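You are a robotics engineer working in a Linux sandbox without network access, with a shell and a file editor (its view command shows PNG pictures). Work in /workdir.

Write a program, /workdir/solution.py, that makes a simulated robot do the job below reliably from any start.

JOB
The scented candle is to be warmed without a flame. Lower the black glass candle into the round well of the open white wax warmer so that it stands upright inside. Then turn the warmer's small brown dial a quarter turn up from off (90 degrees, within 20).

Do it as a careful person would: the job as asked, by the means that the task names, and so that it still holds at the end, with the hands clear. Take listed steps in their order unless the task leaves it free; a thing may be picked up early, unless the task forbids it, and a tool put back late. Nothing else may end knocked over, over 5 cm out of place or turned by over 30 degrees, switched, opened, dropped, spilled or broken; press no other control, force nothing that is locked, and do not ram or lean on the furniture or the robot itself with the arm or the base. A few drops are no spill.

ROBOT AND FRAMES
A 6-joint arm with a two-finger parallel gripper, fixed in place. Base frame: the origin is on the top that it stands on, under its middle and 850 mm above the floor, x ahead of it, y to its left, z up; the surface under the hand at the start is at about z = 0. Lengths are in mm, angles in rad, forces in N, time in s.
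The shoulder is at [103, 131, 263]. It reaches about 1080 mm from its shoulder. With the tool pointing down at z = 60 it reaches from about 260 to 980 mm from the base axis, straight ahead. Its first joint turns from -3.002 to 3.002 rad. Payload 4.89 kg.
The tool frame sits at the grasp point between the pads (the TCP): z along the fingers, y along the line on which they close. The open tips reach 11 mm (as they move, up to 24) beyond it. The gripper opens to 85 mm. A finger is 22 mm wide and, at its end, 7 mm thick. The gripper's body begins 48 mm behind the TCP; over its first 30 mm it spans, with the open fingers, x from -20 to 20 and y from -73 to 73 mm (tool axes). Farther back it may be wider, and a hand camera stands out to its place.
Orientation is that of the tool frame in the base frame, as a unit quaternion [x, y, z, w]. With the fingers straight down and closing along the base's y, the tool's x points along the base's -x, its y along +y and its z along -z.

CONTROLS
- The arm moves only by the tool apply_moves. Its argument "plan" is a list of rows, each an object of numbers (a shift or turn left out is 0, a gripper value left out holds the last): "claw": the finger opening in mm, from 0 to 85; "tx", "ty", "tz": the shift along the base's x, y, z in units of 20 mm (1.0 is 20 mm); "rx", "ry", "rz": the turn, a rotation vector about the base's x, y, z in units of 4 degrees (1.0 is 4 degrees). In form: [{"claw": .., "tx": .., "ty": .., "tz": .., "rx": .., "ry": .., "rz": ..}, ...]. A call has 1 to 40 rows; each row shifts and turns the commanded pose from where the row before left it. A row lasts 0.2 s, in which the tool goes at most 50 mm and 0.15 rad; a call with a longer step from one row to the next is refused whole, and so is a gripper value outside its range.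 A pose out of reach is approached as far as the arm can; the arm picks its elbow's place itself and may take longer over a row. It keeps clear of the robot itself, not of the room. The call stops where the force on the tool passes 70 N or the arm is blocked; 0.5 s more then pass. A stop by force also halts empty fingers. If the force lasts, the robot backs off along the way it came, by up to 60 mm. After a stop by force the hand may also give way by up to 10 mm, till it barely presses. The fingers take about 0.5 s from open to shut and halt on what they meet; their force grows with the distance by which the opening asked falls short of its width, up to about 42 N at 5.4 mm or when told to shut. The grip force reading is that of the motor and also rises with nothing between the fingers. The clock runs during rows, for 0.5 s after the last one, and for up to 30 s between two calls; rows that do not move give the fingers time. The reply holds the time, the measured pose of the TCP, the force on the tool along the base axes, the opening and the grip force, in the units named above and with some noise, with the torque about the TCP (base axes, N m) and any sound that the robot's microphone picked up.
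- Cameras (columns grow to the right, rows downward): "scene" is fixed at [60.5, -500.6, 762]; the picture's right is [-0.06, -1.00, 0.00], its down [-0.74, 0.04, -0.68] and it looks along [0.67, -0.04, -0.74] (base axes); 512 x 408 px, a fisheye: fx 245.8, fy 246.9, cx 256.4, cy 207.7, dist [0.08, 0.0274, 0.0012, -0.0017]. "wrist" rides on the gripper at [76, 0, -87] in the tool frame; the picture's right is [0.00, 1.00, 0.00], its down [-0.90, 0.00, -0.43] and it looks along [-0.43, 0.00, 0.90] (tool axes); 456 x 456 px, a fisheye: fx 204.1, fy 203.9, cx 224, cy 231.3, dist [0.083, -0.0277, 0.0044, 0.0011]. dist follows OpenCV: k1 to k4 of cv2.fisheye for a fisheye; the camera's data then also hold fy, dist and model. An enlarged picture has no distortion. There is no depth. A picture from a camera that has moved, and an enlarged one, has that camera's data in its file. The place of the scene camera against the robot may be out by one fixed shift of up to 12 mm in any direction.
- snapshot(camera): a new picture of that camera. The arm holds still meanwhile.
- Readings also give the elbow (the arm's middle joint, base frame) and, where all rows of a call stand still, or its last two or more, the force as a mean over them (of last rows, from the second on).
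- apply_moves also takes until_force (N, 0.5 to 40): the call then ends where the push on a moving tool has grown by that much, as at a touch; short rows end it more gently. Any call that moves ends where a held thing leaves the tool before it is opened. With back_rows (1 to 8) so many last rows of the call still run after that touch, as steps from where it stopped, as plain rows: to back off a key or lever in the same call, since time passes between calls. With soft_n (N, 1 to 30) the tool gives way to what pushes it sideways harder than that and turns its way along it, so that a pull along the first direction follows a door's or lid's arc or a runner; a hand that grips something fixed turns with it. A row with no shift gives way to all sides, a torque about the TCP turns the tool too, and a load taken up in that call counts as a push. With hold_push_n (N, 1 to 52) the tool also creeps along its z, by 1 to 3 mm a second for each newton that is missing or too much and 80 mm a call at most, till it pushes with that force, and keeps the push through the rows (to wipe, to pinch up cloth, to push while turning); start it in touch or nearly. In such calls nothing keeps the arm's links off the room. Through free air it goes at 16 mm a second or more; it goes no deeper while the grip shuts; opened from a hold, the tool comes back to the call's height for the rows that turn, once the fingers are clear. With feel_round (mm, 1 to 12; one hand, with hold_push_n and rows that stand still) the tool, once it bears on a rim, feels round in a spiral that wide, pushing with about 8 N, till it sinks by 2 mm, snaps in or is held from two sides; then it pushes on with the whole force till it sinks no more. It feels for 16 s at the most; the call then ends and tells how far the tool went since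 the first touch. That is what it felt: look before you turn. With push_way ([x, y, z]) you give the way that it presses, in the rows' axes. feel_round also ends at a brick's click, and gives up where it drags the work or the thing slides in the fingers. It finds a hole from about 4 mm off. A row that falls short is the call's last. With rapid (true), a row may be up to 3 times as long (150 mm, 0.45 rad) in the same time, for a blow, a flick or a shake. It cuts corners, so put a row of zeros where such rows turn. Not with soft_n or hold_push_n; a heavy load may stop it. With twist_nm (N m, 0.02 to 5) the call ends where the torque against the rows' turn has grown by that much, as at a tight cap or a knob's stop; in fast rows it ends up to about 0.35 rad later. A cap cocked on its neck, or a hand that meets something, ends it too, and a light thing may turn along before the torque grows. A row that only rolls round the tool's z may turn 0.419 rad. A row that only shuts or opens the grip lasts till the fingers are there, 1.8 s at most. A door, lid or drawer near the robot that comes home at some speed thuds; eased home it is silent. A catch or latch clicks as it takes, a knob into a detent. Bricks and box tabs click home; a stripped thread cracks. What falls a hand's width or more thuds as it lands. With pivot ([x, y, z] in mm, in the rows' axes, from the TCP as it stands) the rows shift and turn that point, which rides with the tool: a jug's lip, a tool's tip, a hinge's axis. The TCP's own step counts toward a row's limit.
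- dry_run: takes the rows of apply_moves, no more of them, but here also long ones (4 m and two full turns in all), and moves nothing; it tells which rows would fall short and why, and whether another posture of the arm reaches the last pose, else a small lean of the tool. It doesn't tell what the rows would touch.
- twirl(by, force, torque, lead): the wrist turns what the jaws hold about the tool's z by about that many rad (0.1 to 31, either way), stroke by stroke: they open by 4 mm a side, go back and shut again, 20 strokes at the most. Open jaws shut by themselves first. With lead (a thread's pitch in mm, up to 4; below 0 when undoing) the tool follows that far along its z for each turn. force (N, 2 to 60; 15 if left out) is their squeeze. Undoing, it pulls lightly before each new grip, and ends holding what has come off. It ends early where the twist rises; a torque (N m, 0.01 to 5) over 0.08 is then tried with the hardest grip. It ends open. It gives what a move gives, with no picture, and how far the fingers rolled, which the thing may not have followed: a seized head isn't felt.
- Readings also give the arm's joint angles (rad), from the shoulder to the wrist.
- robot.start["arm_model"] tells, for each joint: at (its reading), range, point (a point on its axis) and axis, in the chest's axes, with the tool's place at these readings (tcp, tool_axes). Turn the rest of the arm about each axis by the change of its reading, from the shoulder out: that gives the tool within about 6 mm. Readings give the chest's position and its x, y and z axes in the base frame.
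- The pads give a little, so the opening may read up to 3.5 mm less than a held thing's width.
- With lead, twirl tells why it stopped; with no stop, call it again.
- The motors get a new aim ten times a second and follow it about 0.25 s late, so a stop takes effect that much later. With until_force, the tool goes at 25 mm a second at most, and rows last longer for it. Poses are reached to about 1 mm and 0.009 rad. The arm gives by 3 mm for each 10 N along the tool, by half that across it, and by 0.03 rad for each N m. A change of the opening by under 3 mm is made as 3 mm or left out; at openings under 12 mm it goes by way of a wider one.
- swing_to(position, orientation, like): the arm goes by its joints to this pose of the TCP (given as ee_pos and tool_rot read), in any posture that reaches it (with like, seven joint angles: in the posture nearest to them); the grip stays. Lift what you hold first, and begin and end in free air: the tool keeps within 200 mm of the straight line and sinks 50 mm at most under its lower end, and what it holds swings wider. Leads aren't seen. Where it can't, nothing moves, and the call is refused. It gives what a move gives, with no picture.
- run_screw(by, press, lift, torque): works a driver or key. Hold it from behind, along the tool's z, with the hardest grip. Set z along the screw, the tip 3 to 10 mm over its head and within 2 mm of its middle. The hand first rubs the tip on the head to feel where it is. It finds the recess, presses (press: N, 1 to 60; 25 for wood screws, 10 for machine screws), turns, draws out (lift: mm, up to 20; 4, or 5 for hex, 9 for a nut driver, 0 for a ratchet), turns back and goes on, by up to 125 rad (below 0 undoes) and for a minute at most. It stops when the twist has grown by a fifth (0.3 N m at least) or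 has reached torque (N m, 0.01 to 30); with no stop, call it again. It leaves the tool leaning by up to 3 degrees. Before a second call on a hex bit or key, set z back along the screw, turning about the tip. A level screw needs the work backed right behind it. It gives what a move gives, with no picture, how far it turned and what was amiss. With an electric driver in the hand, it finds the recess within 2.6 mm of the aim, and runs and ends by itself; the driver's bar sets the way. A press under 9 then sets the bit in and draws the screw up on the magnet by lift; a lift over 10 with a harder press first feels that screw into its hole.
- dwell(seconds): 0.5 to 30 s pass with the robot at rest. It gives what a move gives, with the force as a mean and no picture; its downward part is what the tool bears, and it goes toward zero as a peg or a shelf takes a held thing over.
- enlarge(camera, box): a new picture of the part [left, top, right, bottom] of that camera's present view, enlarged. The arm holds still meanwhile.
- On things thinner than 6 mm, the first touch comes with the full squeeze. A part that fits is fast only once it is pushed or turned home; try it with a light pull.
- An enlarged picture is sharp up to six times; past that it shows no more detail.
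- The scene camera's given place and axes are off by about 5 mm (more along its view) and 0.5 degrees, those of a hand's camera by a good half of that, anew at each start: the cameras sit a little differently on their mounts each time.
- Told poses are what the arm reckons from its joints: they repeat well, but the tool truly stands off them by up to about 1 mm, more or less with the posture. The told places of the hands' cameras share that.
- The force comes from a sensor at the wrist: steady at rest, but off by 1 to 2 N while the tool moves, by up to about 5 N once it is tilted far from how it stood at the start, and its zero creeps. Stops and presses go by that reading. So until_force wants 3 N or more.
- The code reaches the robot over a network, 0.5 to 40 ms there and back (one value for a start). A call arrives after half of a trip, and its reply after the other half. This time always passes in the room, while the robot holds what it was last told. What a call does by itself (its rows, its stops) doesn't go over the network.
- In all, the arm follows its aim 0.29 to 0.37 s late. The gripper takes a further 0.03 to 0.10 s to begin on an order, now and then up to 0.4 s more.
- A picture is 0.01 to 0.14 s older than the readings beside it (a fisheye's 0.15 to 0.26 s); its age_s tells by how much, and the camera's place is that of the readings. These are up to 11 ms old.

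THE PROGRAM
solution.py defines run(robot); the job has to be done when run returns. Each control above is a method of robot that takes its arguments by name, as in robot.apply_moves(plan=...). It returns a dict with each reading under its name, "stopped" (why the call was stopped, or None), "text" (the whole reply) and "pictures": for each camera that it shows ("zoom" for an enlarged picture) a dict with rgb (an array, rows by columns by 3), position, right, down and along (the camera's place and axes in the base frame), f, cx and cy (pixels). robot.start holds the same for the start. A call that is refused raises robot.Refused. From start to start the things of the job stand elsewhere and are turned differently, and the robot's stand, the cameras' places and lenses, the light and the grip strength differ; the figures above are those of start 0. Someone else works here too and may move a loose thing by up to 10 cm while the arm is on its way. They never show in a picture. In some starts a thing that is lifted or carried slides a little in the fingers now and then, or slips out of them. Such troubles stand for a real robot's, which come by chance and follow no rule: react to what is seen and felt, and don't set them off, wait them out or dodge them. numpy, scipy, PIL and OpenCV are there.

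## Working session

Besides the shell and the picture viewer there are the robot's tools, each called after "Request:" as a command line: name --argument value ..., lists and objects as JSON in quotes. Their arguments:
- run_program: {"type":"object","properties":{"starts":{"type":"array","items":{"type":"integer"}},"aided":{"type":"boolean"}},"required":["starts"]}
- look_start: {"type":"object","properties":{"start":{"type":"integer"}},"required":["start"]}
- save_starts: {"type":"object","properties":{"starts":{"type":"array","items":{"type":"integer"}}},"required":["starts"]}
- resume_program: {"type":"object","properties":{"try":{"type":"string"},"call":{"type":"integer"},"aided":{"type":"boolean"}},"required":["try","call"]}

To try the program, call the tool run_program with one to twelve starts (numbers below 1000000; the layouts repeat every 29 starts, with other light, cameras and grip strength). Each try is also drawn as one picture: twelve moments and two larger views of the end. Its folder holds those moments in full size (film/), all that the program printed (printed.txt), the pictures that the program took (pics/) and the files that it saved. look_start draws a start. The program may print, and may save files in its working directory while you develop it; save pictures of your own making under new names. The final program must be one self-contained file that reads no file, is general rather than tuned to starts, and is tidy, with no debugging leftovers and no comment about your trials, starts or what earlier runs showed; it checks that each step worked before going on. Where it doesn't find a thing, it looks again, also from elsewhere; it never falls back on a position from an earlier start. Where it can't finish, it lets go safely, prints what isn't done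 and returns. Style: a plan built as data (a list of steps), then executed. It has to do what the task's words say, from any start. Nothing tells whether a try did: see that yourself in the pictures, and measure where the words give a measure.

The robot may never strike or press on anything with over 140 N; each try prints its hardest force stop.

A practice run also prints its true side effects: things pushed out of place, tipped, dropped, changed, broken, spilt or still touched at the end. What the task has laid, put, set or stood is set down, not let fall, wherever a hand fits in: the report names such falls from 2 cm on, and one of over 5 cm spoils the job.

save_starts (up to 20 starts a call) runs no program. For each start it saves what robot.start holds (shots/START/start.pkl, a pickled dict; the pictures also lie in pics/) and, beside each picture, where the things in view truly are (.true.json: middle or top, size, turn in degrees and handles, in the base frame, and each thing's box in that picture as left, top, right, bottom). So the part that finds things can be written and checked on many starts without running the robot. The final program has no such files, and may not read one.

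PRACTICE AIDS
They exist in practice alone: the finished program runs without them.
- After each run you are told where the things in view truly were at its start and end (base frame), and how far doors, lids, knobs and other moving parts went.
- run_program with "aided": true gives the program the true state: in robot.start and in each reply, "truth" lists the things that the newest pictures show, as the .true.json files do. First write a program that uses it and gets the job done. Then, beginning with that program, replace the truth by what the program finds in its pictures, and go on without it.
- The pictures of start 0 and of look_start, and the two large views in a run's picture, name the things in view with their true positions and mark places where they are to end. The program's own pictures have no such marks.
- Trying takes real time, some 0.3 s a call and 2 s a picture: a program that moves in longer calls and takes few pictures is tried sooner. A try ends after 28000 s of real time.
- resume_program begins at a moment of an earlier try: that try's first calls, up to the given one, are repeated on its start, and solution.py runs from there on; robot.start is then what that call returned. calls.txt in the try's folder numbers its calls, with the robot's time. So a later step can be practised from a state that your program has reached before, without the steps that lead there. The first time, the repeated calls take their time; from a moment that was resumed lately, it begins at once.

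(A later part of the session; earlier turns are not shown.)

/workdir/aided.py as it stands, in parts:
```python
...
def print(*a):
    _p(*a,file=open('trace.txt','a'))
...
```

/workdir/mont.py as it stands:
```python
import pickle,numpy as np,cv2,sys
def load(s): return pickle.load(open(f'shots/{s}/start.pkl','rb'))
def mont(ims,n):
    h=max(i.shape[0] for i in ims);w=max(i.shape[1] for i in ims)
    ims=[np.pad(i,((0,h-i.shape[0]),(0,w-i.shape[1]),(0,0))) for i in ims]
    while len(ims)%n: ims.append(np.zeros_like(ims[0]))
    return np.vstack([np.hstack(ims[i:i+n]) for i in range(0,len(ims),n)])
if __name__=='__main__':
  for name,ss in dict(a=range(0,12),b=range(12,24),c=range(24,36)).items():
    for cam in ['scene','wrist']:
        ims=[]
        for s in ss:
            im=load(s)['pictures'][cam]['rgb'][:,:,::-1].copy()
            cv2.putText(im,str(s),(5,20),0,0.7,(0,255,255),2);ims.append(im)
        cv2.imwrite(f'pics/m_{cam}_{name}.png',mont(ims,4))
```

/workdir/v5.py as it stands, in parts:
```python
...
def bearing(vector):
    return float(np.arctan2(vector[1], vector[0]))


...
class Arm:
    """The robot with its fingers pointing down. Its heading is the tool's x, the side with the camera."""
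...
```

View /workdir/runs/013_start126/film.png

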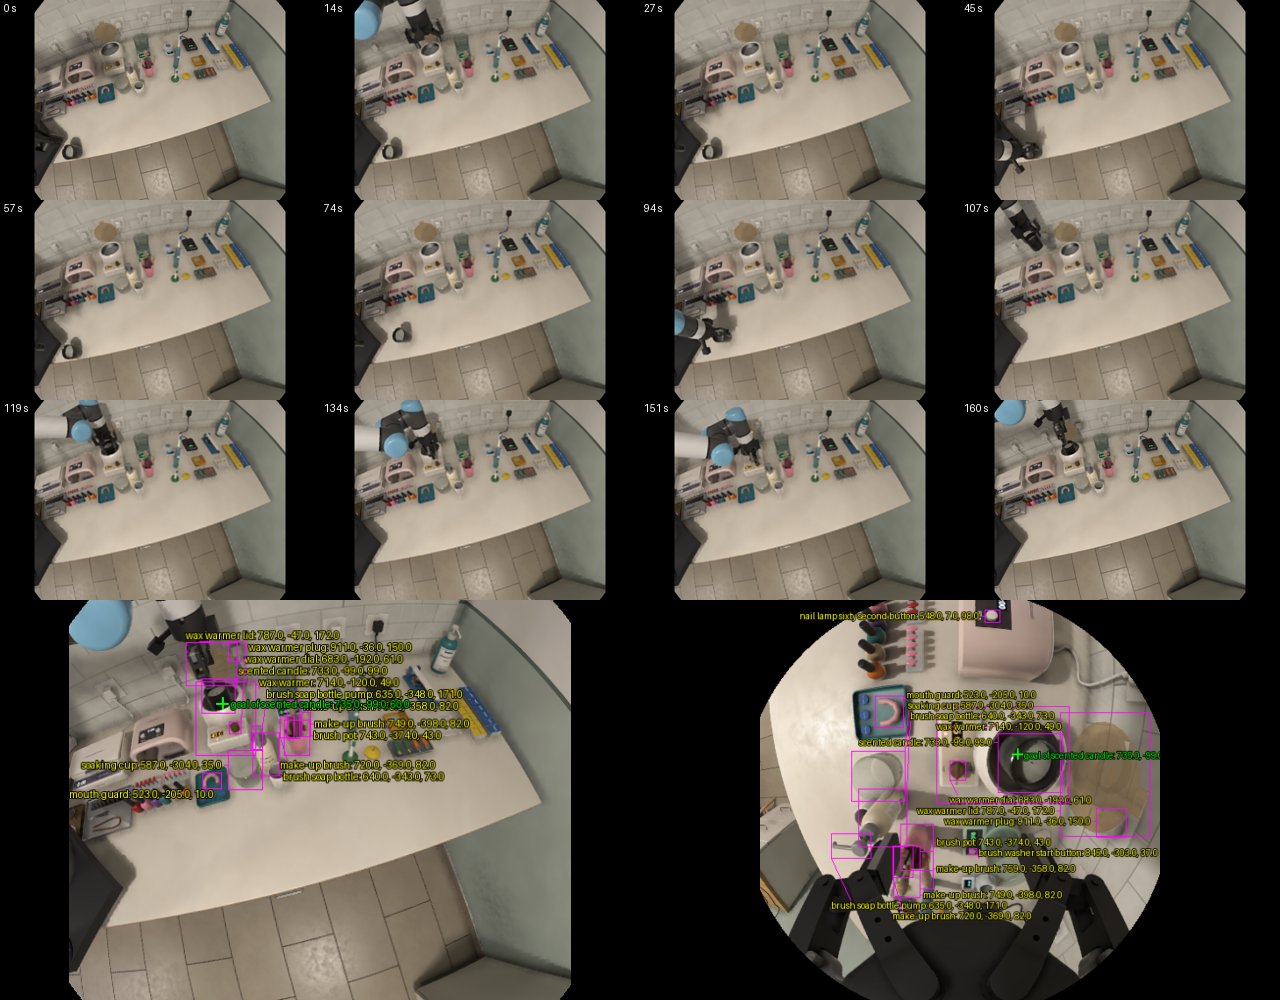

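View /workdir/runs/013_start133/film.png

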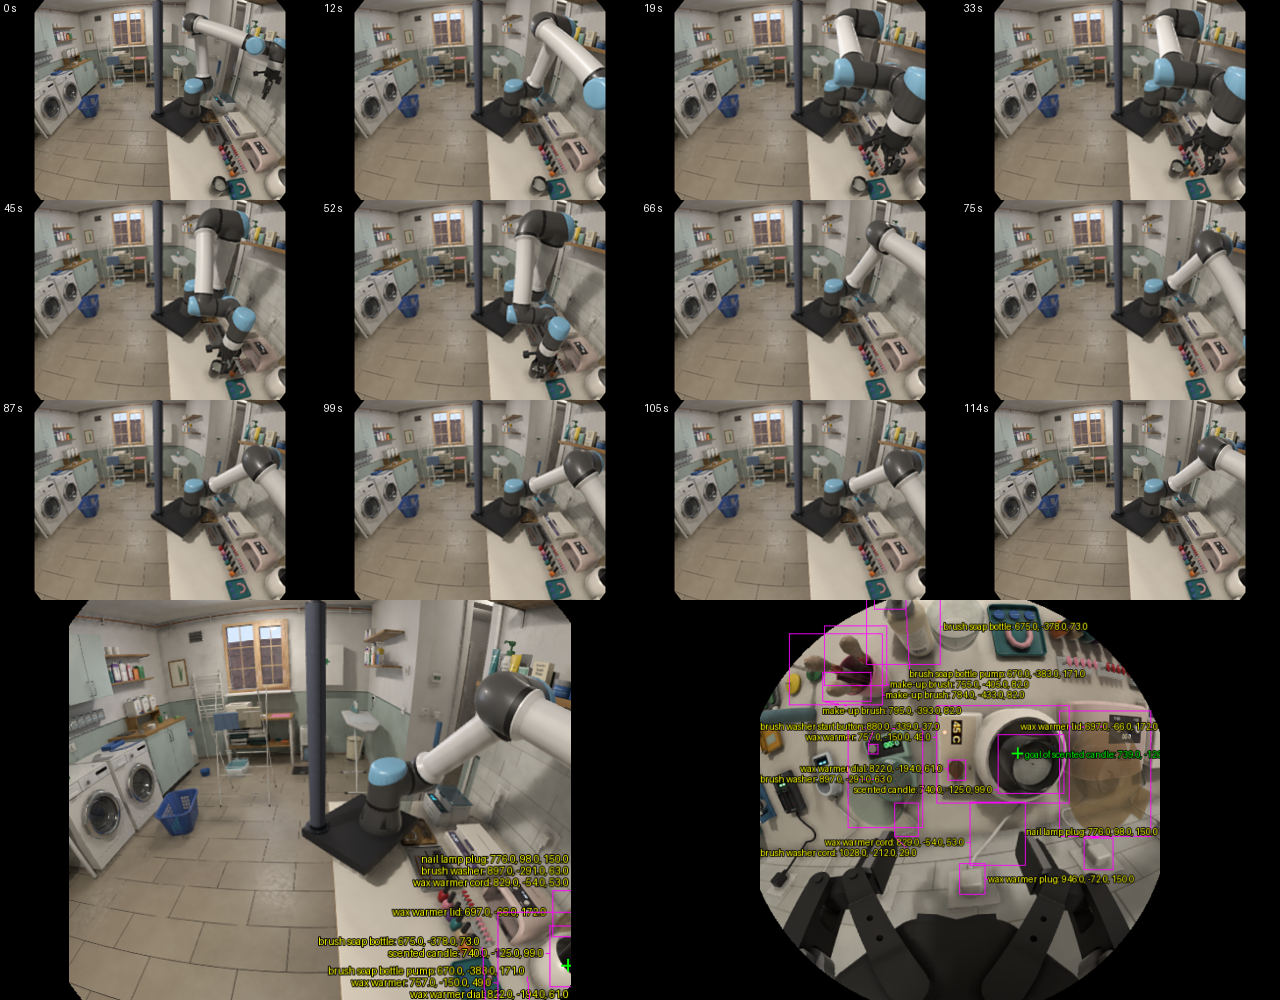

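Request:
run_program --starts '[134,135,136,137,138,139,140,141,142]'

```text
start 134: the program ran to its end; ended at 100 s after 57 calls; force stops 0; side effects: none; picture: runs/014_start134/film.png
truly, at the start (base frame, mm): scented candle middle [273.0, -262.0, 39.0], turned 108.0 degrees; wax pot top [806.0, -169.0, 60.0], turned -45.0 degrees; wax warmer dial middle [753.0, -262.0, 61.0], turned to 0.0 degrees (shut 0.0, open 180.0); nail lamp thirty second button middle [579.0, -24.0, 98.0], slid to -0.0 (shut 0.0, open 4.0); nail lamp sixty second button middle [619.0, -64.0, 98.0], slid to -0.0 (shut 0.0, open 4.0); uv steriliser start button middle [445.0, 50.0, 43.0], slid to -0.0 (shut 0.0, open 4.0); nail polish bottle middle [400.0, -117.0, 38.0], turned -45.0 degrees; clay mask tube middle [627.0, 66.0, 660.0], turned 141.0 degrees; nail lamp middle [619.0, -24.0, 48.0], turned -45.0 degrees; day cream jar middle [686.0, 26.0, 624.0], turned -45.0 degrees; nail polish bottle middle [424.0, -141.0, 38.0], turned -35.0 degrees; cotton buds box middle [571.0, 136.0, 643.0], turned -47.0 degrees; nail tip stand middle [474.0, -92.0, 17.0], turned -45.0 degrees; nail polish bottle middle [449.0, -166.0, 38.0], turned -25.0 degrees; night cream jar middle [511.0, 198.0, 624.0], turned -47.0 degrees; nail polish bottle middle [470.0, -187.0, 38.0], turned -45.0 degrees
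truly, at the end (base frame, mm): scented candle middle [806.0, -170.0, 99.0], turned 123.0 degrees; wax pot top [806.0, -169.0, 60.0], turned -45.0 degrees; wax warmer dial middle [753.0, -262.0, 61.0], turned to 90.2 degrees (shut 0.0, open 180.0); brush soap bottle pump middle [706.0, -418.0, 171.0], slid to -0.0 (shut 0.0, open 13.0); wax warmer lid middle [858.0, -118.0, 172.0], turned to 88.0 degrees (shut 0.0, open 88.0); make-up brush middle [790.0, -440.0, 82.0], turned -45.0 degrees; make-up brush middle [830.0, -428.0, 82.0], turned -45.0 degrees; wax warmer middle [785.0, -191.0, 49.0], turned -45.0 degrees; brush soap bottle middle [711.0, -413.0, 73.0], turned -45.0 degrees; make-up brush middle [820.0, -468.0, 82.0], turned -45.0 degrees; soaking cup middle [658.0, -375.0, 35.0], turned -45.0 degrees; wax warmer plug middle [982.0, -107.0, 150.0], turned -45.0 degrees; nail lamp sixty second button middle [619.0, -64.0, 98.0], slid to -0.0 (shut 0.0, open 4.0); brush pot middle [813.0, -445.0, 43.0], turned -45.0 degrees; mouth guard middle [594.0, -276.0, 10.0], turned -45.0 degrees; brush washer start button middle [916.0, -374.0, 37.0], slid to -0.0 (shut 0.0, open 4.0)
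truly, parts that move: wax warmer dial turns from 0 (shut) to 180 (open) degrees: 0 at the start, 0 to 90.2 on the way, 90.2 at the end; nail lamp thirty second button slides from 0 (shut) to 4 (open) mm: -0 at the start, -0 to -0 on the way, -0 at the end; nail lamp sixty second button slides from 0 (shut) to 4 (open) mm: -0 at the start, -0 to -0 on the way, -0 at the end; uv steriliser start button slides from 0 (shut) to 4 (open) mm: -0 at the start, -0 to -0 on the way, -0 at the end; brush soap bottle pump slides from 0 (shut) to 13 (open) mm: -0 at the start, -0 to -0 on the way, -0 at the end; wax warmer lid turns from 0 (shut) to 88 (open) degrees: 88 at the start, 88 to 88 on the way, 88 at the end; brush washer start button slides from 0 (shut) to 4 (open) mm: -0 at the start, -0 to -0 on the way, -0 at the end
Done: the candle stands in the well and the dial is seen at 90 degrees.

start 135: the program ran to its end; ended at 90 s after 51 calls; force stops 0; side effects: none; picture: runs/014_start135/film.png
truly, at the start (base frame, mm): scented candle middle [419.0, -307.0, 39.0], turned 140.0 degrees; wax pot top [745.0, -195.0, 60.0], turned -118.0 degrees; wax warmer dial middle [641.0, -171.0, 61.0], turned to 0.0 degrees (shut 0.0, open 180.0); brush soap bottle pump middle [670.0, -383.0, 171.0], slid to -0.0 (shut 0.0, open 13.0); nail lamp sixty second button middle [583.0, -29.0, 98.0], slid to -0.0 (shut 0.0, open 4.0); wax warmer lid middle [809.0, -229.0, 172.0], turned to 87.3 degrees (shut 0.0, open 88.0); serum bottle middle [776.0, -85.0, 655.0], turned -40.0 degrees; day cream jar middle [651.0, 61.0, 624.0], turned -45.0 degrees; toothpaste tube middle [690.0, 5.0, 675.0], turned -50.0 degrees; nail lamp thirty second button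 middle [544.0, 11.0, 98.0], slid to -0.0 (shut 0.0, open 4.0); nail polish bottle middle [484.0, -201.0, 38.0], turned -25.0 degrees; cotton pad pack middle [748.0, -32.0, 675.0], turned -45.0 degrees; nail polish bottle middle [460.0, -177.0, 38.0], turned -35.0 degrees; nail polish bottle middle [435.0, -152.0, 38.0], turned -45.0 degrees; mouth guard middle [559.0, -240.0, 10.0], turned -45.0 degrees; nail tip stand middle [509.0, -127.0, 17.0], turned -45.0 degrees
truly, at the end (base frame, mm): scented candle middle [745.0, -192.0, 99.0], turned 86.0 degrees; wax pot top [745.0, -195.0, 60.0], turned -118.0 degrees; wax warmer dial middle [641.0, -171.0, 61.0], turned to 90.4 degrees (shut 0.0, open 180.0); wax warmer lid middle [809.0, -229.0, 172.0], turned to 87.3 degrees (shut 0.0, open 88.0); nail lamp sixty second button middle [583.0, -29.0, 98.0], slid to -0.0 (shut 0.0, open 4.0); brush soap bottle pump middle [670.0, -383.0, 171.0], slid to -0.0 (shut 0.0, open 13.0); wax warmer middle [719.0, -181.0, 49.0], turned -118.0 degrees; nail lamp thirty second button middle [544.0, 11.0, 98.0], slid to -0.0 (shut 0.0, open 4.0); mouth guard middle [559.0, -240.0, 10.0], turned -45.0 degrees; nail lamp middle [583.0, 11.0, 48.0], turned -45.0 degrees; nail tip stand middle [509.0, -127.0, 17.0], turned -45.0 degrees; nail polish bottle middle [484.0, -201.0, 38.0], turned -25.0 degrees; brush soap bottle middle [675.0, -378.0, 73.0], turned -45.0 degrees; soaking cup middle [622.0, -339.0, 35.0], turned -45.0 degrees; mouth guard dish middle [541.0, -258.0, 6.0], turned -45.0 degrees; nail polish bottle middle [460.0, -177.0, 38.0], turned -35.0 degrees
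truly, parts that move: wax warmer dial turns from 0 (shut) to 180 (open) degrees: 0 at the start, 0 to 90.4 on the way, 90.4 at the end; brush soap bottle pump slides from 0 (shut) to 13 (open) mm: -0 at the start, -0 to -0 on the way, -0 at the end; nail lamp sixty second button slides from 0 (shut) to 4 (open) mm: -0 at the start, -0 to -0 on the way, -0 at the end; wax warmer lid turns from 0 (shut) to 88 (open) degrees: 87.3 at the start, 87.3 to 87.3 on the way, 87.3 at the end; nail lamp thirty second button slides from 0 (shut) to 4 (open) mm: -0 at the start, -0 to -0 on the way, -0 at the end; brush washer start button slides from 0 (shut) to 4 (open) mm: -0 at the start, -0 to -0 on the way, -0 at the end
Done: the candle stands in the well and the dial is seen at 90 degrees.

start 136: the program ran to its end; ended at 182 s after 117 calls; force stops 2, the hardest at 70 N; side effects: none; picture: runs/014_start136/film.png
truly, at the start (base frame, mm): scented candle middle [200.0, -266.0, 39.0], turned 148.0 degrees; wax pot top [771.0, -134.0, 60.0], turned -45.0 degrees; wax warmer dial middle [718.0, -227.0, 61.0], turned to 0.0 degrees (shut 0.0, open 180.0); nail lamp thirty second button middle [544.0, 11.0, 98.0], slid to -0.0 (shut 0.0, open 4.0); nail lamp sixty second button middle [583.0, -29.0, 98.0], slid to -0.0 (shut 0.0, open 4.0); nail lamp middle [583.0, 11.0, 48.0], turned -45.0 degrees; nail tip stand middle [438.0, -56.0, 17.0], turned -45.0 degrees; uv steriliser start button middle [410.0, 85.0, 43.0], slid to -0.0 (shut 0.0, open 4.0); nail tip stand middle [509.0, -127.0, 17.0], turned -45.0 degrees; nail lamp plug middle [776.0, 98.0, 150.0], turned -45.0 degrees; nail polish bottle middle [414.0, -131.0, 38.0],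 turned -25.0 degrees; nail polish bottle middle [435.0, -152.0, 38.0], turned -45.0 degrees; nail polish bottle middle [389.0, -106.0, 38.0], turned -35.0 degrees; nail polish bottle middle [460.0, -177.0, 38.0], turned -35.0 degrees; nail polish bottle middle [364.0, -81.0, 38.0], turned -45.0 degrees; wax warmer lid middle [823.0, -82.0, 172.0], turned to 88.0 degrees (shut 0.0, open 88.0)
truly, at the end (base frame, mm): scented candle middle [224.0, -201.0, 39.0], turned 146.0 degrees; wax pot top [771.0, -134.0, 60.0], turned -45.0 degrees; wax warmer dial middle [718.0, -227.0, 61.0], turned to 0.0 degrees (shut 0.0, open 180.0); nail polish bottle middle [364.0, -81.0, 38.0], turned -45.0 degrees; nail polish bottle middle [389.0, -106.0, 38.0], turned -35.0 degrees; nail polish bottle middle [414.0, -131.0, 38.0], turned -25.0 degrees; nail polish bottle middle [435.0, -152.0, 38.0], turned -45.0 degrees; tongue scraper middle [255.0, -3.0, 7.0], turned -45.0 degrees; nail polish bottle middle [460.0, -177.0, 38.0], turned -35.0 degrees; grooming tray middle [283.0, 28.0, 6.0], turned -45.0 degrees; nail polish bottle middle [484.0, -201.0, 38.0], turned -25.0 degrees; nail tip stand middle [438.0, -56.0, 17.0], turned -45.0 degrees; tweezers middle [255.0, 57.0, 8.0], turned -45.0 degrees; pocket comb middle [315.0, 61.0, 7.0], turned -45.0 degrees; cleaning tablet middle [497.0, -259.0, 7.0], turned -45.0 degrees; nail tip stand middle [509.0, -127.0, 17.0], turned -45.0 degrees
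truly, parts that move: wax warmer dial turns from 0 (shut) to 180 (open) degrees: 0 at the start, 0 to 0 on the way, 0 at the end; nail lamp thirty second button slides from 0 (shut) to 4 (open) mm: -0 at the start, -0 to -0 on the way, -0 at the end; nail lamp sixty second button slides from 0 (shut) to 4 (open) mm: -0 at the start, -0 to -0 on the way, -0 at the end; uv steriliser start button slides from 0 (shut) to 4 (open) mm: -0 at the start, -0 to -0 on the way, -0 at the end; wax warmer lid turns from 0 (shut) to 88 (open) degrees: 88 at the start, 88 to 88 on the way, 88 at the end; brush soap bottle pump slides from 0 (shut) to 13 (open) mm: -0 at the start, -0 to -0 on the way, -0 at the end
Could not grip the candle: the candle is no longer where it was seen.
Could not grip the candle: the fingers have not closed on the candle.
Could not grip the candle: the fingers have not closed on the candle.
Could not grip the candle: the fingers have not closed on the candle.
Could not grip the candle: the fingers have not closed on the candle.
Could not grip the candle: the fingers have not closed on the candle.
Could not grip the candle: the fingers have not closed on the candle.
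Not done: grip the candle; lift the candle; carry the candle over the well; stand the candle in the well; see the candle in the well; find the dial; turn the dial a quarter turn up; see the dial at a quarter turn; take the hand clear.

start 137: the program ran to its end; ended at 122 s after 67 calls; force stops 0; side effects: none; picture: runs/014_start137/film.png
truly, at the start (base frame, mm): scented candle middle [489.0, -358.0, 39.0], turned 44.0 degrees; wax pot top [752.0, -142.0, 60.0], turned -135.0 degrees; wax warmer dial middle [659.0, -88.0, 61.0], turned to 0.0 degrees (shut 0.0, open 180.0); nail lamp thirty second button middle [508.0, 46.0, 98.0], slid to -0.0 (shut 0.0, open 4.0); nail lamp sixty second button middle [548.0, 7.0, 98.0], slid to -0.0 (shut 0.0, open 4.0); nail lamp middle [548.0, 46.0, 48.0], turned -45.0 degrees; uv steriliser start button middle [375.0, 120.0, 43.0], slid to -0.0 (shut 0.0, open 4.0); uv steriliser plug middle [571.0, 303.0, 150.0], turned -45.0 degrees; uv steriliser lid middle [367.0, 240.0, 64.0], turned to -0.0 degrees (shut 0.0, open 105.0); nail tip stand middle [403.0, -21.0, 17.0], turned -45.0 degrees; nail polish bottle middle [329.0, -46.0, 38.0], turned -45.0 degrees; nail polish bottle middle [354.0, -71.0, 38.0], turned -35.0 degrees; nail polish bottle middle [378.0, -95.0, 38.0], turned -25.0 degrees; day cream jar middle [615.0, 97.0, 624.0], turned -45.0 degrees; nail tip stand middle [474.0, -92.0, 17.0], turned -45.0 degrees; nail lamp plug middle [741.0, 133.0, 150.0], turned -45.0 degrees
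truly, at the end (base frame, mm): scented candle middle [752.0, -140.0, 99.0], turned -48.0 degrees; wax pot top [751.0, -142.0, 60.0], turned -135.0 degrees; wax warmer dial middle [658.0, -89.0, 61.0], turned to 90.5 degrees (shut 0.0, open 180.0); wax warmer lid middle [803.0, -193.0, 172.0], turned to 87.9 degrees (shut 0.0, open 88.0); nail lamp sixty second button middle [548.0, 7.0, 98.0], slid to -0.0 (shut 0.0, open 4.0); wax warmer middle [730.0, -120.0, 49.0], turned -135.0 degrees; nail lamp plug middle [741.0, 133.0, 150.0], turned -45.0 degrees; nail lamp thirty second button middle [508.0, 46.0, 98.0], slid to -0.0 (shut 0.0, open 4.0); nail lamp middle [548.0, 46.0, 48.0], turned -45.0 degrees; wax warmer plug middle [911.0, -36.0, 150.0], turned -45.0 degrees; brush soap bottle pump middle [635.0, -348.0, 171.0], slid to -0.0 (shut 0.0, open 13.0); wax warmer cord middle [852.0, -137.0, 52.0]; nail tip stand middle [474.0, -92.0, 17.0], turned -45.0 degrees; mouth guard middle [523.0, -205.0, 10.0], turned -45.0 degrees; nail lamp cord middle [695.0, 118.0, 29.0]; brush soap bottle middle [640.0, -343.0, 73.0], turned -45.0 degrees
truly, parts that move: wax warmer dial turns from 0 (shut) to 180 (open) degrees: 0 at the start, 0 to 90.5 on the way, 90.5 at the end; nail lamp thirty second button slides from 0 (shut) to 4 (open) mm: -0 at the start, -0 to -0 on the way, -0 at the end; nail lamp sixty second button slides from 0 (shut) to 4 (open) mm: -0 at the start, -0 to -0 on the way, -0 at the end; uv steriliser start button slides from 0 (shut) to 4 (open) mm: -0 at the start, -0 to -0 on the way, -0 at the end; uv steriliser lid turns from 0 (shut) to 105 (open) degrees: -0 at the start, -0 to -0 on the way, -0 at the end; brush soap bottle pump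 slides from 0 (shut) to 13 (open) mm: -0 at the start, -0 to -0 on the way, -0 at the end; wax warmer lid turns from 0 (shut) to 88 (open) degrees: 87.9 at the start, 87.9 to 87.9 on the way, 87.9 at the end; top bench drawer slides from 0 (shut) to 400 (open) mm: 0 at the start, 0 to 0 on the way, 0 at the end
Could not grip the candle: the candle is no longer where it was seen.
Done: the candle stands in the well and the dial is seen at 90 degrees.

start 138: the program ran to its end; ended at 96 s after 53 calls; force stops 0; side effects: none; picture: runs/014_start138/film.png
truly, at the start (base frame, mm): scented candle middle [480.0, -526.0, 39.0], turned 20.0 degrees; wax pot top [772.0, -164.0, 60.0], turned -120.0 degrees; wax warmer dial middle [669.0, -136.0, 61.0], turned to 0.0 degrees (shut 0.0, open 180.0); brush soap bottle pump middle [670.0, -383.0, 171.0], slid to -0.0 (shut 0.0, open 13.0); brush soap bottle middle [675.0, -378.0, 73.0], turned -45.0 degrees; make-up brush middle [755.0, -404.0, 82.0], turned -45.0 degrees; soaking cup middle [622.0, -339.0, 35.0], turned -45.0 degrees; cleaning tablet middle [540.0, -302.0, 7.0], turned -45.0 degrees; cleaning tablet middle [518.0, -281.0, 7.0], turned -45.0 degrees; nail polish bottle middle [484.0, -201.0, 38.0], turned -25.0 degrees; mouth guard middle [559.0, -240.0, 10.0], turned -45.0 degrees; cleaning tablet middle [497.0, -259.0, 7.0], turned -45.0 degrees; mouth guard dish middle [541.0, -258.0, 6.0], turned -45.0 degrees; make-up brush middle [795.0, -393.0, 82.0], turned -45.0 degrees; wax warmer lid middle [835.0, -201.0, 172.0], turned to 88.0 degrees (shut 0.0, open 88.0); make-up brush middle [784.0, -433.0, 82.0], turned -45.0 degrees
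truly, at the end (base frame, mm): scented candle middle [770.0, -164.0, 99.0], turned -58.0 degrees; wax pot top [772.0, -164.0, 60.0], turned -120.0 degrees; wax warmer dial middle [668.0, -137.0, 61.0], turned to 90.9 degrees (shut 0.0, open 180.0); wax warmer lid middle [835.0, -201.0, 172.0], turned to 88.0 degrees (shut 0.0, open 88.0); nail lamp sixty second button middle [583.0, -29.0, 98.0], slid to -0.0 (shut 0.0, open 4.0); wax warmer middle [746.0, -149.0, 49.0], turned -120.0 degrees; nail lamp thirty second button middle [544.0, 11.0, 98.0], slid to -0.0 (shut 0.0, open 4.0); brush soap bottle pump middle [670.0, -383.0, 171.0], slid to -0.0 (shut 0.0, open 13.0); nail lamp middle [583.0, 11.0, 48.0], turned -45.0 degrees; nail lamp plug middle [776.0, 98.0, 150.0], turned -45.0 degrees; mouth guard middle [559.0, -240.0, 10.0], turned -45.0 degrees; nail tip stand middle [509.0, -127.0, 17.0], turned -45.0 degrees; wax warmer plug middle [946.0, -72.0, 150.0], turned -45.0 degrees; wax warmer cord middle [894.0, -174.0, 66.0]; nail polish bottle middle [484.0, -201.0, 38.0], turned -25.0 degrees; brush soap bottle middle [675.0, -378.0, 73.0], turned -45.0 degrees
truly, parts that move: wax warmer dial turns from 0 (shut) to 180 (open) degrees: 0 at the start, 0 to 90.9 on the way, 90.9 at the end; brush soap bottle pump slides from 0 (shut) to 13 (open) mm: -0 at the start, -0 to -0 on the way, -0 at the end; wax warmer lid turns from 0 (shut) to 88 (open) degrees: 88 at the start, 88 to 88 on the way, 88 at the end; nail lamp sixty second button slides from 0 (shut) to 4 (open) mm: -0 at the start, -0 to -0 on the way, -0 at the end; top bench drawer slides from 0 (shut) to 400 (open) mm: 0 at the start, 0 to 0 on the way, 0 at the end; brush washer start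 button slides from 0 (shut) to 4 (open) mm: -0 at the start, -0 to -0 on the way, -0 at the end; nail lamp thirty second button slides from 0 (shut) to 4 (open) mm: -0 at the start, -0 to -0 on the way, -0 at the end
Done: the candle stands in the well and the dial is seen at 90 degrees.

start 139: the program ran to its end; ended at 104 s after 57 calls; force stops 0; side effects: none; picture: runs/014_start139/film.png
truly, at the start (base frame, mm): scented candle middle [330.0, -351.0, 39.0], turned -22.0 degrees; wax pot top [819.0, -200.0, 60.0], turned -128.0 degrees; wax warmer dial middle [720.0, -160.0, 61.0], turned to 0.0 degrees (shut 0.0, open 180.0)
truly, at the end (base frame, mm): scented candle middle [819.0, -199.0, 99.0], turned -76.0 degrees; wax pot top [819.0, -200.0, 60.0], turned -128.0 degrees; wax warmer dial middle [720.0, -159.0, 61.0], turned to 90.2 degrees (shut 0.0, open 180.0); wax warmer lid middle [877.0, -245.0, 172.0], turned to 87.9 degrees (shut 0.0, open 88.0); nail lamp sixty second button middle [619.0, -64.0, 98.0], slid to -0.0 (shut 0.0, open 4.0); wax warmer middle [795.0, -182.0, 49.0], turned -128.0 degrees; nail lamp thirty second button middle [579.0, -24.0, 98.0], slid to -0.0 (shut 0.0, open 4.0); nail lamp plug middle [812.0, 63.0, 150.0], turned -45.0 degrees; nail lamp middle [619.0, -24.0, 48.0], turned -45.0 degrees; brush soap bottle pump middle [706.0, -418.0, 171.0], slid to -0.0 (shut 0.0, open 13.0); wax warmer plug middle [982.0, -107.0, 150.0], turned -45.0 degrees; nail tip stand middle [545.0, -162.0, 17.0], turned -45.0 degrees; mouth guard middle [594.0, -276.0, 10.0], turned -45.0 degrees; wax warmer cord middle [932.0, -200.0, 46.0]; nail lamp cord middle [765.0, 48.0, 29.0]; nail polish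 bottle middle [520.0, -237.0, 38.0], turned -25.0 degrees
truly, parts that move: wax warmer dial turns from 0 (shut) to 180 (open) degrees: 0 at the start, 0 to 90.5 on the way, 90.2 at the end; brush soap bottle pump slides from 0 (shut) to 13 (open) mm: -0 at the start, -0 to -0 on the way, -0 at the end; wax warmer lid turns from 0 (shut) to 88 (open) degrees: 88 at the start, 87.9 to 88 on the way, 87.9 at the end; nail lamp sixty second button slides from 0 (shut) to 4 (open) mm: -0 at the start, -0 to -0 on the way, -0 at the end; nail lamp thirty second button slides from 0 (shut) to 4 (open) mm: -0 at the start, -0 to -0 on the way, -0 at the end
Done: the candle stands in the well and the dial is seen at 90 degrees.

start 140: the program ran to its end; ended at 176 s after 95 calls; force stops 0; side effects: none; picture: runs/014_start140/film.png
truly, at the start (base frame, mm): scented candle middle [477.0, -385.0, 39.0], turned -38.0 degrees; wax pot top [735.0, -99.0, 60.0], turned -45.0 degrees; wax warmer dial middle [682.0, -191.0, 61.0], turned to 0.0 degrees (shut 0.0, open 180.0); brush soap bottle pump middle [635.0, -348.0, 171.0], slid to -0.0 (shut 0.0, open 13.0); nail polish bottle middle [449.0, -166.0, 38.0], turned -25.0 degrees; nail polish bottle middle [424.0, -141.0, 38.0], turned -35.0 degrees; nail polish bottle middle [400.0, -117.0, 38.0], turned -45.0 degrees; cleaning tablet middle [462.0, -224.0, 7.0], turned -45.0 degrees; nail polish bottle middle [378.0, -95.0, 38.0], turned -25.0 degrees; cleaning tablet middle [483.0, -245.0, 7.0], turned -45.0 degrees; cleaning tablet middle [504.0, -266.0, 7.0], turned -45.0 degrees; mouth guard dish middle [506.0, -223.0, 6.0], turned -45.0 degrees; nail polish bottle middle [354.0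, -71.0, 38.0], turned -35.0 degrees; mouth guard middle [523.0, -205.0, 10.0], turned -45.0 degrees; nail tip stand middle [474.0, -92.0, 17.0], turned -45.0 degrees; nail polish bottle middle [329.0, -46.0, 38.0], turned -45.0 degrees
truly, at the end (base frame, mm): scented candle middle [732.0, -97.0, 99.0], turned -53.0 degrees; wax pot top [735.0, -99.0, 60.0], turned -45.0 degrees; wax warmer dial middle [682.0, -192.0, 61.0], turned to 89.7 degrees (shut 0.0, open 180.0); brush soap bottle pump middle [635.0, -348.0, 171.0], slid to -0.0 (shut 0.0, open 13.0); wax warmer lid middle [787.0, -47.0, 172.0], turned to 88.0 degrees (shut 0.0, open 88.0); make-up brush middle [720.0, -369.0, 82.0], turned -45.0 degrees; make-up brush middle [759.0, -358.0, 82.0], turned -45.0 degrees; wax warmer middle [714.0, -120.0, 49.0], turned -45.0 degrees; brush soap bottle middle [640.0, -343.0, 73.0], turned -45.0 degrees; make-up brush middle [749.0, -398.0, 82.0], turned -45.0 degrees; soaking cup middle [587.0, -304.0, 35.0], turned -45.0 degrees; nail lamp sixty second button middle [548.0, 7.0, 98.0], slid to -0.0 (shut 0.0, open 4.0); wax warmer plug middle [911.0, -36.0, 150.0], turned -45.0 degrees; brush pot middle [743.0, -374.0, 43.0], turned -45.0 degrees; mouth guard middle [523.0, -205.0, 10.0], turned -45.0 degrees; brush washer start button middle [845.0, -303.0, 37.0], slid to -0.0 (shut 0.0, open 4.0)
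truly, parts that move: wax warmer dial turns from 0 (shut) to 180 (open) degrees: 0 at the start, 0 to 89.7 on the way, 89.7 at the end; brush soap bottle pump slides from 0 (shut) to 13 (open) mm: -0 at the start, -0 to -0 on the way, -0 at the end; wax warmer lid turns from 0 (shut) to 88 (open) degrees: 88 at the start, 88 to 88 on the way, 88 at the end; nail lamp sixty second button slides from 0 (shut) to 4 (open) mm: -0 at the start, -0 to -0 on the way, -0 at the end; nail lamp thirty second button slides from 0 (shut) to 4 (open) mm: -0 at the start, -0 to -0 on the way, -0 at the end; top bench drawer slides from 0 (shut) to 400 (open) mm: 0 at the start, 0 to 0 on the way, 0 at the end; brush washer start button slides from 0 (shut) to 4 (open) mm: -0 at the start, -0 to -0 on the way, -0 at the end
Could not lift the candle: the candle has slid toward the fingertips.
Could not lift the candle: the candle has slipped out of the fingers.
Done: the candle stands in the well and the dial is seen at 88 degrees.

start 141: the program ran to its end; ended at 101 s after 57 calls; force stops 0; side effects: none; picture: runs/014_start141/film.png
truly, at the start (base frame, mm): scented candle middle [353.0, -281.0, 39.0], turned 67.0 degrees; wax pot top [815.0, -203.0, 60.0], turned -36.0 degrees; wax warmer dial middle [777.0, -303.0, 61.0], turned to 0.0 degrees (shut 0.0, open 180.0)
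truly, at the end (base frame, mm): scented candle middle [816.0, -204.0, 99.0], turned 97.0 degrees; wax pot top [814.0, -203.0, 60.0], turned -36.0 degrees; wax warmer dial middle [775.0, -303.0, 61.0], turned to 88.8 degrees (shut 0.0, open 180.0); brush soap bottle pump middle [706.0, -418.0, 171.0], slid to -0.0 (shut 0.0, open 13.0); wax warmer lid middle [858.0, -144.0, 172.0], turned to 87.9 degrees (shut 0.0, open 88.0); make-up brush middle [830.0, -428.0, 82.0], turned -45.0 degrees; make-up brush middle [790.0, -440.0, 82.0], turned -45.0 degrees; brush soap bottle middle [711.0, -413.0, 73.0], turned -45.0 degrees; make-up brush middle [820.0, -468.0, 82.0], turned -45.0 degrees; wax warmer middle [796.0, -227.0, 49.0], turned -36.0 degrees; brush pot middle [813.0, -445.0, 43.0], turned -45.0 degrees; soaking cup middle [658.0, -375.0, 35.0], turned -45.0 degrees; brush washer start button middle [916.0, -374.0, 37.0], slid to -0.0 (shut 0.0, open 4.0); brush washer middle [933.0, -326.0, 63.0], turned -45.0 degrees; wax warmer plug middle [982.0, -107.0, 150.0], turned -45.0 degrees; rinsing cup middle [690.0, -463.0, 30.0], turned -45.0 degrees
truly, parts that move: wax warmer dial turns from 0 (shut) to 180 (open) degrees: 0 at the start, 0 to 88.9 on the way, 88.8 at the end; brush soap bottle pump slides from 0 (shut) to 13 (open) mm: -0 at the start, -0 to -0 on the way, -0 at the end; wax warmer lid turns from 0 (shut) to 88 (open) degrees: 88 at the start, 87.9 to 88 on the way, 87.9 at the end; nail lamp sixty second button slides from 0 (shut) to 4 (open) mm: -0 at the start, -0 to -0 on the way, -0 at the end; nail lamp thirty second button slides from 0 (shut) to 4 (open) mm: -0 at the start, -0 to -0 on the way, -0 at the end; brush washer start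 button slides from 0 (shut) to 4 (open) mm: -0 at the start, -0 to -0 on the way, -0 at the end
Done: the candle stands in the well and the dial is seen at 90 degrees.

start 142: the program ran to its end; ended at 115 s after 66 calls; force stops 0; side effects: none; picture: runs/014_start142/film.png
truly, at the start (base frame, mm): scented candle middle [297.0, -191.0, 39.0], turned 156.0 degrees; wax pot top [774.0, -188.0, 60.0], turned -141.0 degrees; wax warmer dial middle [688.0, -125.0, 61.0], turned to 0.0 degrees (shut 0.0, open 180.0); nail polish bottle middle [460.0, -177.0, 38.0], turned -35.0 degrees; nail polish bottle middle [484.0, -202.0, 38.0], turned -25.0 degrees; nail polish bottle middle [435.0, -152.0, 38.0], turned -45.0 degrees; nail polish bottle middle [414.0, -131.0, 38.0], turned -25.0 degrees; nail polish bottle middle [389.0, -106.0, 38.0], turned -35.0 degrees; brush soap bottle pump middle [670.0, -383.0, 171.0], slid to -0.0 (shut 0.0, open 13.0); cleaning tablet middle [497.0, -260.0, 7.0], turned -45.0 degrees; cleaning tablet middle [518.0, -281.0, 7.0], turned -45.0 degrees; nail tip stand middle [509.0, -127.0, 17.0], turned -45.0 degrees; nail polish bottle middle [364.0, -81.0, 38.0], turned -45.0 degrees; nail lamp sixty second button middle [583.0, -29.0, 98.0], slid to -0.0 (shut 0.0, open 4.0); mouth guard middle [559.0, -240.0, 10.0], turned -45.0 degrees; mouth guard dish middle [541.0, -258.0, 6.0], turned -45.0 degrees
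truly, at the end (base frame, mm): scented candle middle [778.0, -178.0, 99.0], turned 81.0 degrees; wax warmer dial middle [692.0, -119.0, 61.0], turned to 91.7 degrees (shut 0.0, open 180.0); wax warmer lid middle [839.0, -221.0, 172.0], turned to 88.0 degrees (shut 0.0, open 88.0); nail lamp sixty second button middle [583.0, -29.0, 98.0], slid to -0.0 (shut 0.0, open 4.0); wax warmer middle [764.0, -150.0, 49.0], turned -134.0 degrees; nail lamp plug middle [776.0, 98.0, 150.0], turned -45.0 degrees; nail lamp thirty second button middle [544.0, 11.0, 98.0], slid to -0.0 (shut 0.0, open 4.0); nail lamp middle [583.0, 11.0, 48.0], turned -45.0 degrees; brush soap bottle pump middle [670.0, -383.0, 171.0], slid to -0.0 (shut 0.0, open 13.0); wax warmer plug middle [946.0, -72.0, 150.0], turned -45.0 degrees; wax warmer cord middle [893.0, -178.0, 63.0]; nail tip stand middle [509.0, -127.0, 17.0], turned -45.0 degrees; mouth guard middle [559.0, -240.0, 10.0], turned -45.0 degrees; nail lamp cord middle [730.0, 83.0, 29.0]; brush soap bottle middle [675.0, -378.0, 73.0], turned -45.0 degrees; nail polish bottle middle [484.0, -202.0, 38.0], turned -25.0 degrees
truly, parts that move: wax warmer dial turns from 0 (shut) to 180 (open) degrees: 0 at the start, 0 to 91.7 on the way, 91.7 at the end; brush soap bottle pump slides from 0 (shut) to 13 (open) mm: -0 at the start, -0 to -0 on the way, -0 at the end; nail lamp sixty second button slides from 0 (shut) to 4 (open) mm: -0 at the start, -0 to -0 on the way, -0 at the end; wax warmer lid turns from 0 (shut) to 88 (open) degrees: 87.5 at the start, 87.5 to 88 on the way, 88 at the end; nail lamp thirty second button slides from 0 (shut) to 4 (open) mm: -0 at the start, -0 to -0 on the way, -0 at the end
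Could not grip the candle: the candle is no longer where it was seen.
Done: the candle stands in the well and the dial is seen at 84 degrees.
```

View /workdir/runs/014_start136/film.png

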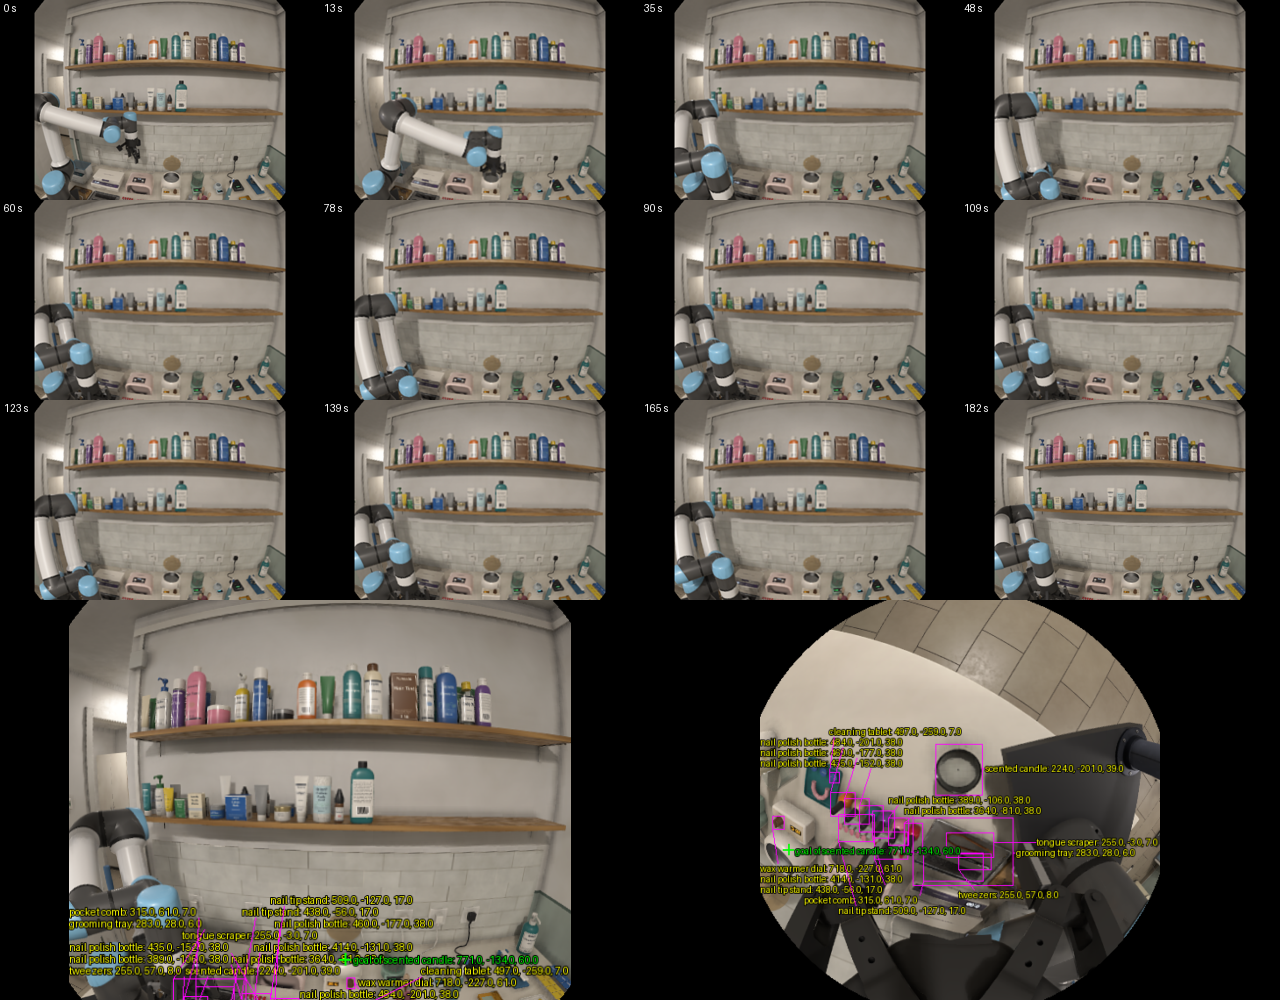

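```bash
cd /workdir && cut -c1-260 runs/014_start136/calls.txt | sed -n 1,62p; cat tracewrap.txt; cat tr.py; cat pm.py
```

```text
1 1.8 s apply_moves
2 1.8 s snapshot
3 5.1 s apply_moves
4 5.1 s snapshot
5 8.0 s apply_moves
6 8.0 s snapshot
7 9.7 s apply_moves
8 9.7 s snapshot
9 12.7 s apply_moves
10 12.7 s snapshot
11 15.6 s apply_moves
12 15.6 s snapshot
13 18.6 s apply_moves
14 18.6 s snapshot
15 20.6 s apply_moves
16 22.4 s apply_moves
17 28.8 s apply_moves
18 28.9 s snapshot
19 29.7 s apply_moves
20 32.1 s apply_moves
21 32.9 s apply_moves
22 34.5 s apply_moves
23 34.5 s snapshot
24 36.7 s apply_moves
25 36.7 s snapshot
26 39.4 s apply_moves
27 41.2 s apply_moves
28 47.8 s apply_moves
29 47.8 s snapshot
30 49.5 s apply_moves
31 49.5 s snapshot
32 51.1 s apply_moves
33 52.3 s apply_moves
34 53.6 s apply_moves
35 54.3 s apply_moves
36 56.7 s apply_moves
37 58.1 s apply_moves
38 59.7 s apply_moves
39 59.8 s snapshot
40 62.5 s apply_moves
41 62.5 s snapshot
42 65.0 s apply_moves
43 66.8 s apply_moves
44 72.4 s apply_moves
45 72.4 s snapshot
46 74.1 s apply_moves
47 74.1 s snapshot
48 75.8 s apply_moves
49 77.0 s apply_moves
50 78.4 s apply_moves
51 79.4 s apply_moves
52 81.8 s apply_moves
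53 83.0 s apply_moves
54 84.6 s apply_moves
55 84.6 s snapshot
56 87.2 s apply_moves
57 87.2 s snapshot
58 89.6 s apply_moves
59 91.4 s apply_moves
60 96.8 s apply_moves
61 96.9 s snapshot
62 98.5 s apply_moves


_run = run
def run(robot):
    out = open('trace.txt', 'w')
    orig = Arm.call
    def call(self, control, **a):
        r = orig(self, control, **a)
        if control == 'apply_moves':
            print(r['time'], len(a['plan']), a.get('until_force', ''), r['ee_pos'], r['force'], r['gripper_width'], r['gripper_force'], (r['stopped'] or '')[:50], file=out, flush=True)
        return r
    Arm.call = call
    o2 = see_slide
    def ss(*a):
        v = o2(*a); print('slide', v, file=out, flush=True); return v
    globals()['see_slide'] = ss
    _run(robot)
import sys,glob,re,ast
for d in sorted(sum((glob.glob(p) for p in sys.argv[1:]),[])):
    o=[]
    for l in open(d+'/trace.txt'):
        if l.startswith('slide'): o.append('slide'+l.split()[1]); continue
        m=re.match(r'(\S+) (\d+) (\S*) (\[.*?\]) (\[.*?\]) (\S+) (\S+) ?(.*)',l)
        p=ast.literal_eval(m[4])
        if 'held' in m[8]: o.append('LOST@%d,%d,%d'%tuple(p))
        elif m[8]: o.append('t%.0f'%p[2])
        if m[2]=='1' and 66<float(m[6])<76: o.append('grip@%d,%d F%s'%(p[0],p[1],m[7]))
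        if m[2]=='1' and 1<float(m[6])<10: o.append('w'+m[6])
    print(d[9:],*o,'T',m[1])
import sys,glob,json,numpy as np,cv2
from mont import mont
d,out,n,sc=sys.argv[1],sys.argv[2],int(sys.argv[3]),float(sys.argv[4]); zmax=float(sys.argv[5]) if len(sys.argv)>5 else 999
ims=[]
for fn in sorted(glob.glob(d+'/pics/*_wrist.png')):
    c=json.load(open(fn[:-4]+'.json')); a=np.array(c['along'][:2]);a/=np.linalg.norm(a); t=np.array(c['position'][:2])+76*a; z=c['position'][2]-87
    if z>zmax: continue
    im=cv2.resize(cv2.imread(fn),None,fx=sc,fy=sc,interpolation=cv2.INTER_AREA)
    cv2.putText(im,'%s %d,%d,%d h%d'%(fn.split('/')[-1][:3],*t,z,np.degrees(np.arctan2(-a[1],-a[0]))%360),(3,13),0,0.42,(0,255,255),1); ims.append(im)
cv2.imwrite(out,mont(ims,n))
```

```bash
cd /workdir && cat > tracewrap2.txt <<'E'


_run = run
def run(robot):
    out = open('trace.txt', 'w')
    orig = Arm.call
    def call(self, control, **a):
        r = orig(self, control, **a)
        if control == 'apply_moves':
            print(r['time'], len(a['plan']), a.get('until_force', ''), r['ee_pos'], r['force'], r['gripper_width'], r['gripper_force'], (r['stopped'] or '')[:120], '|', r['moment'], r['joint angles'], 'h%.0f' % np.degrees(bearing(Rotation.from_quat(r['tool_rot']).apply([1, 0, 0]))), file=out, flush=True)
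        return r
    Arm.call = call
    o2 = see_slide
    def ss(*a):
        v = o2(*a); print('slide', v, file=out, flush=True); return v
    globals()['see_slide'] = ss
    _run(robot)
E
cat v5.py tracewrap2.txt > solution.py; python pm.py runs/014_start136 /tmp/m136.png 4 0.7 150
```

```text
(no output)
```

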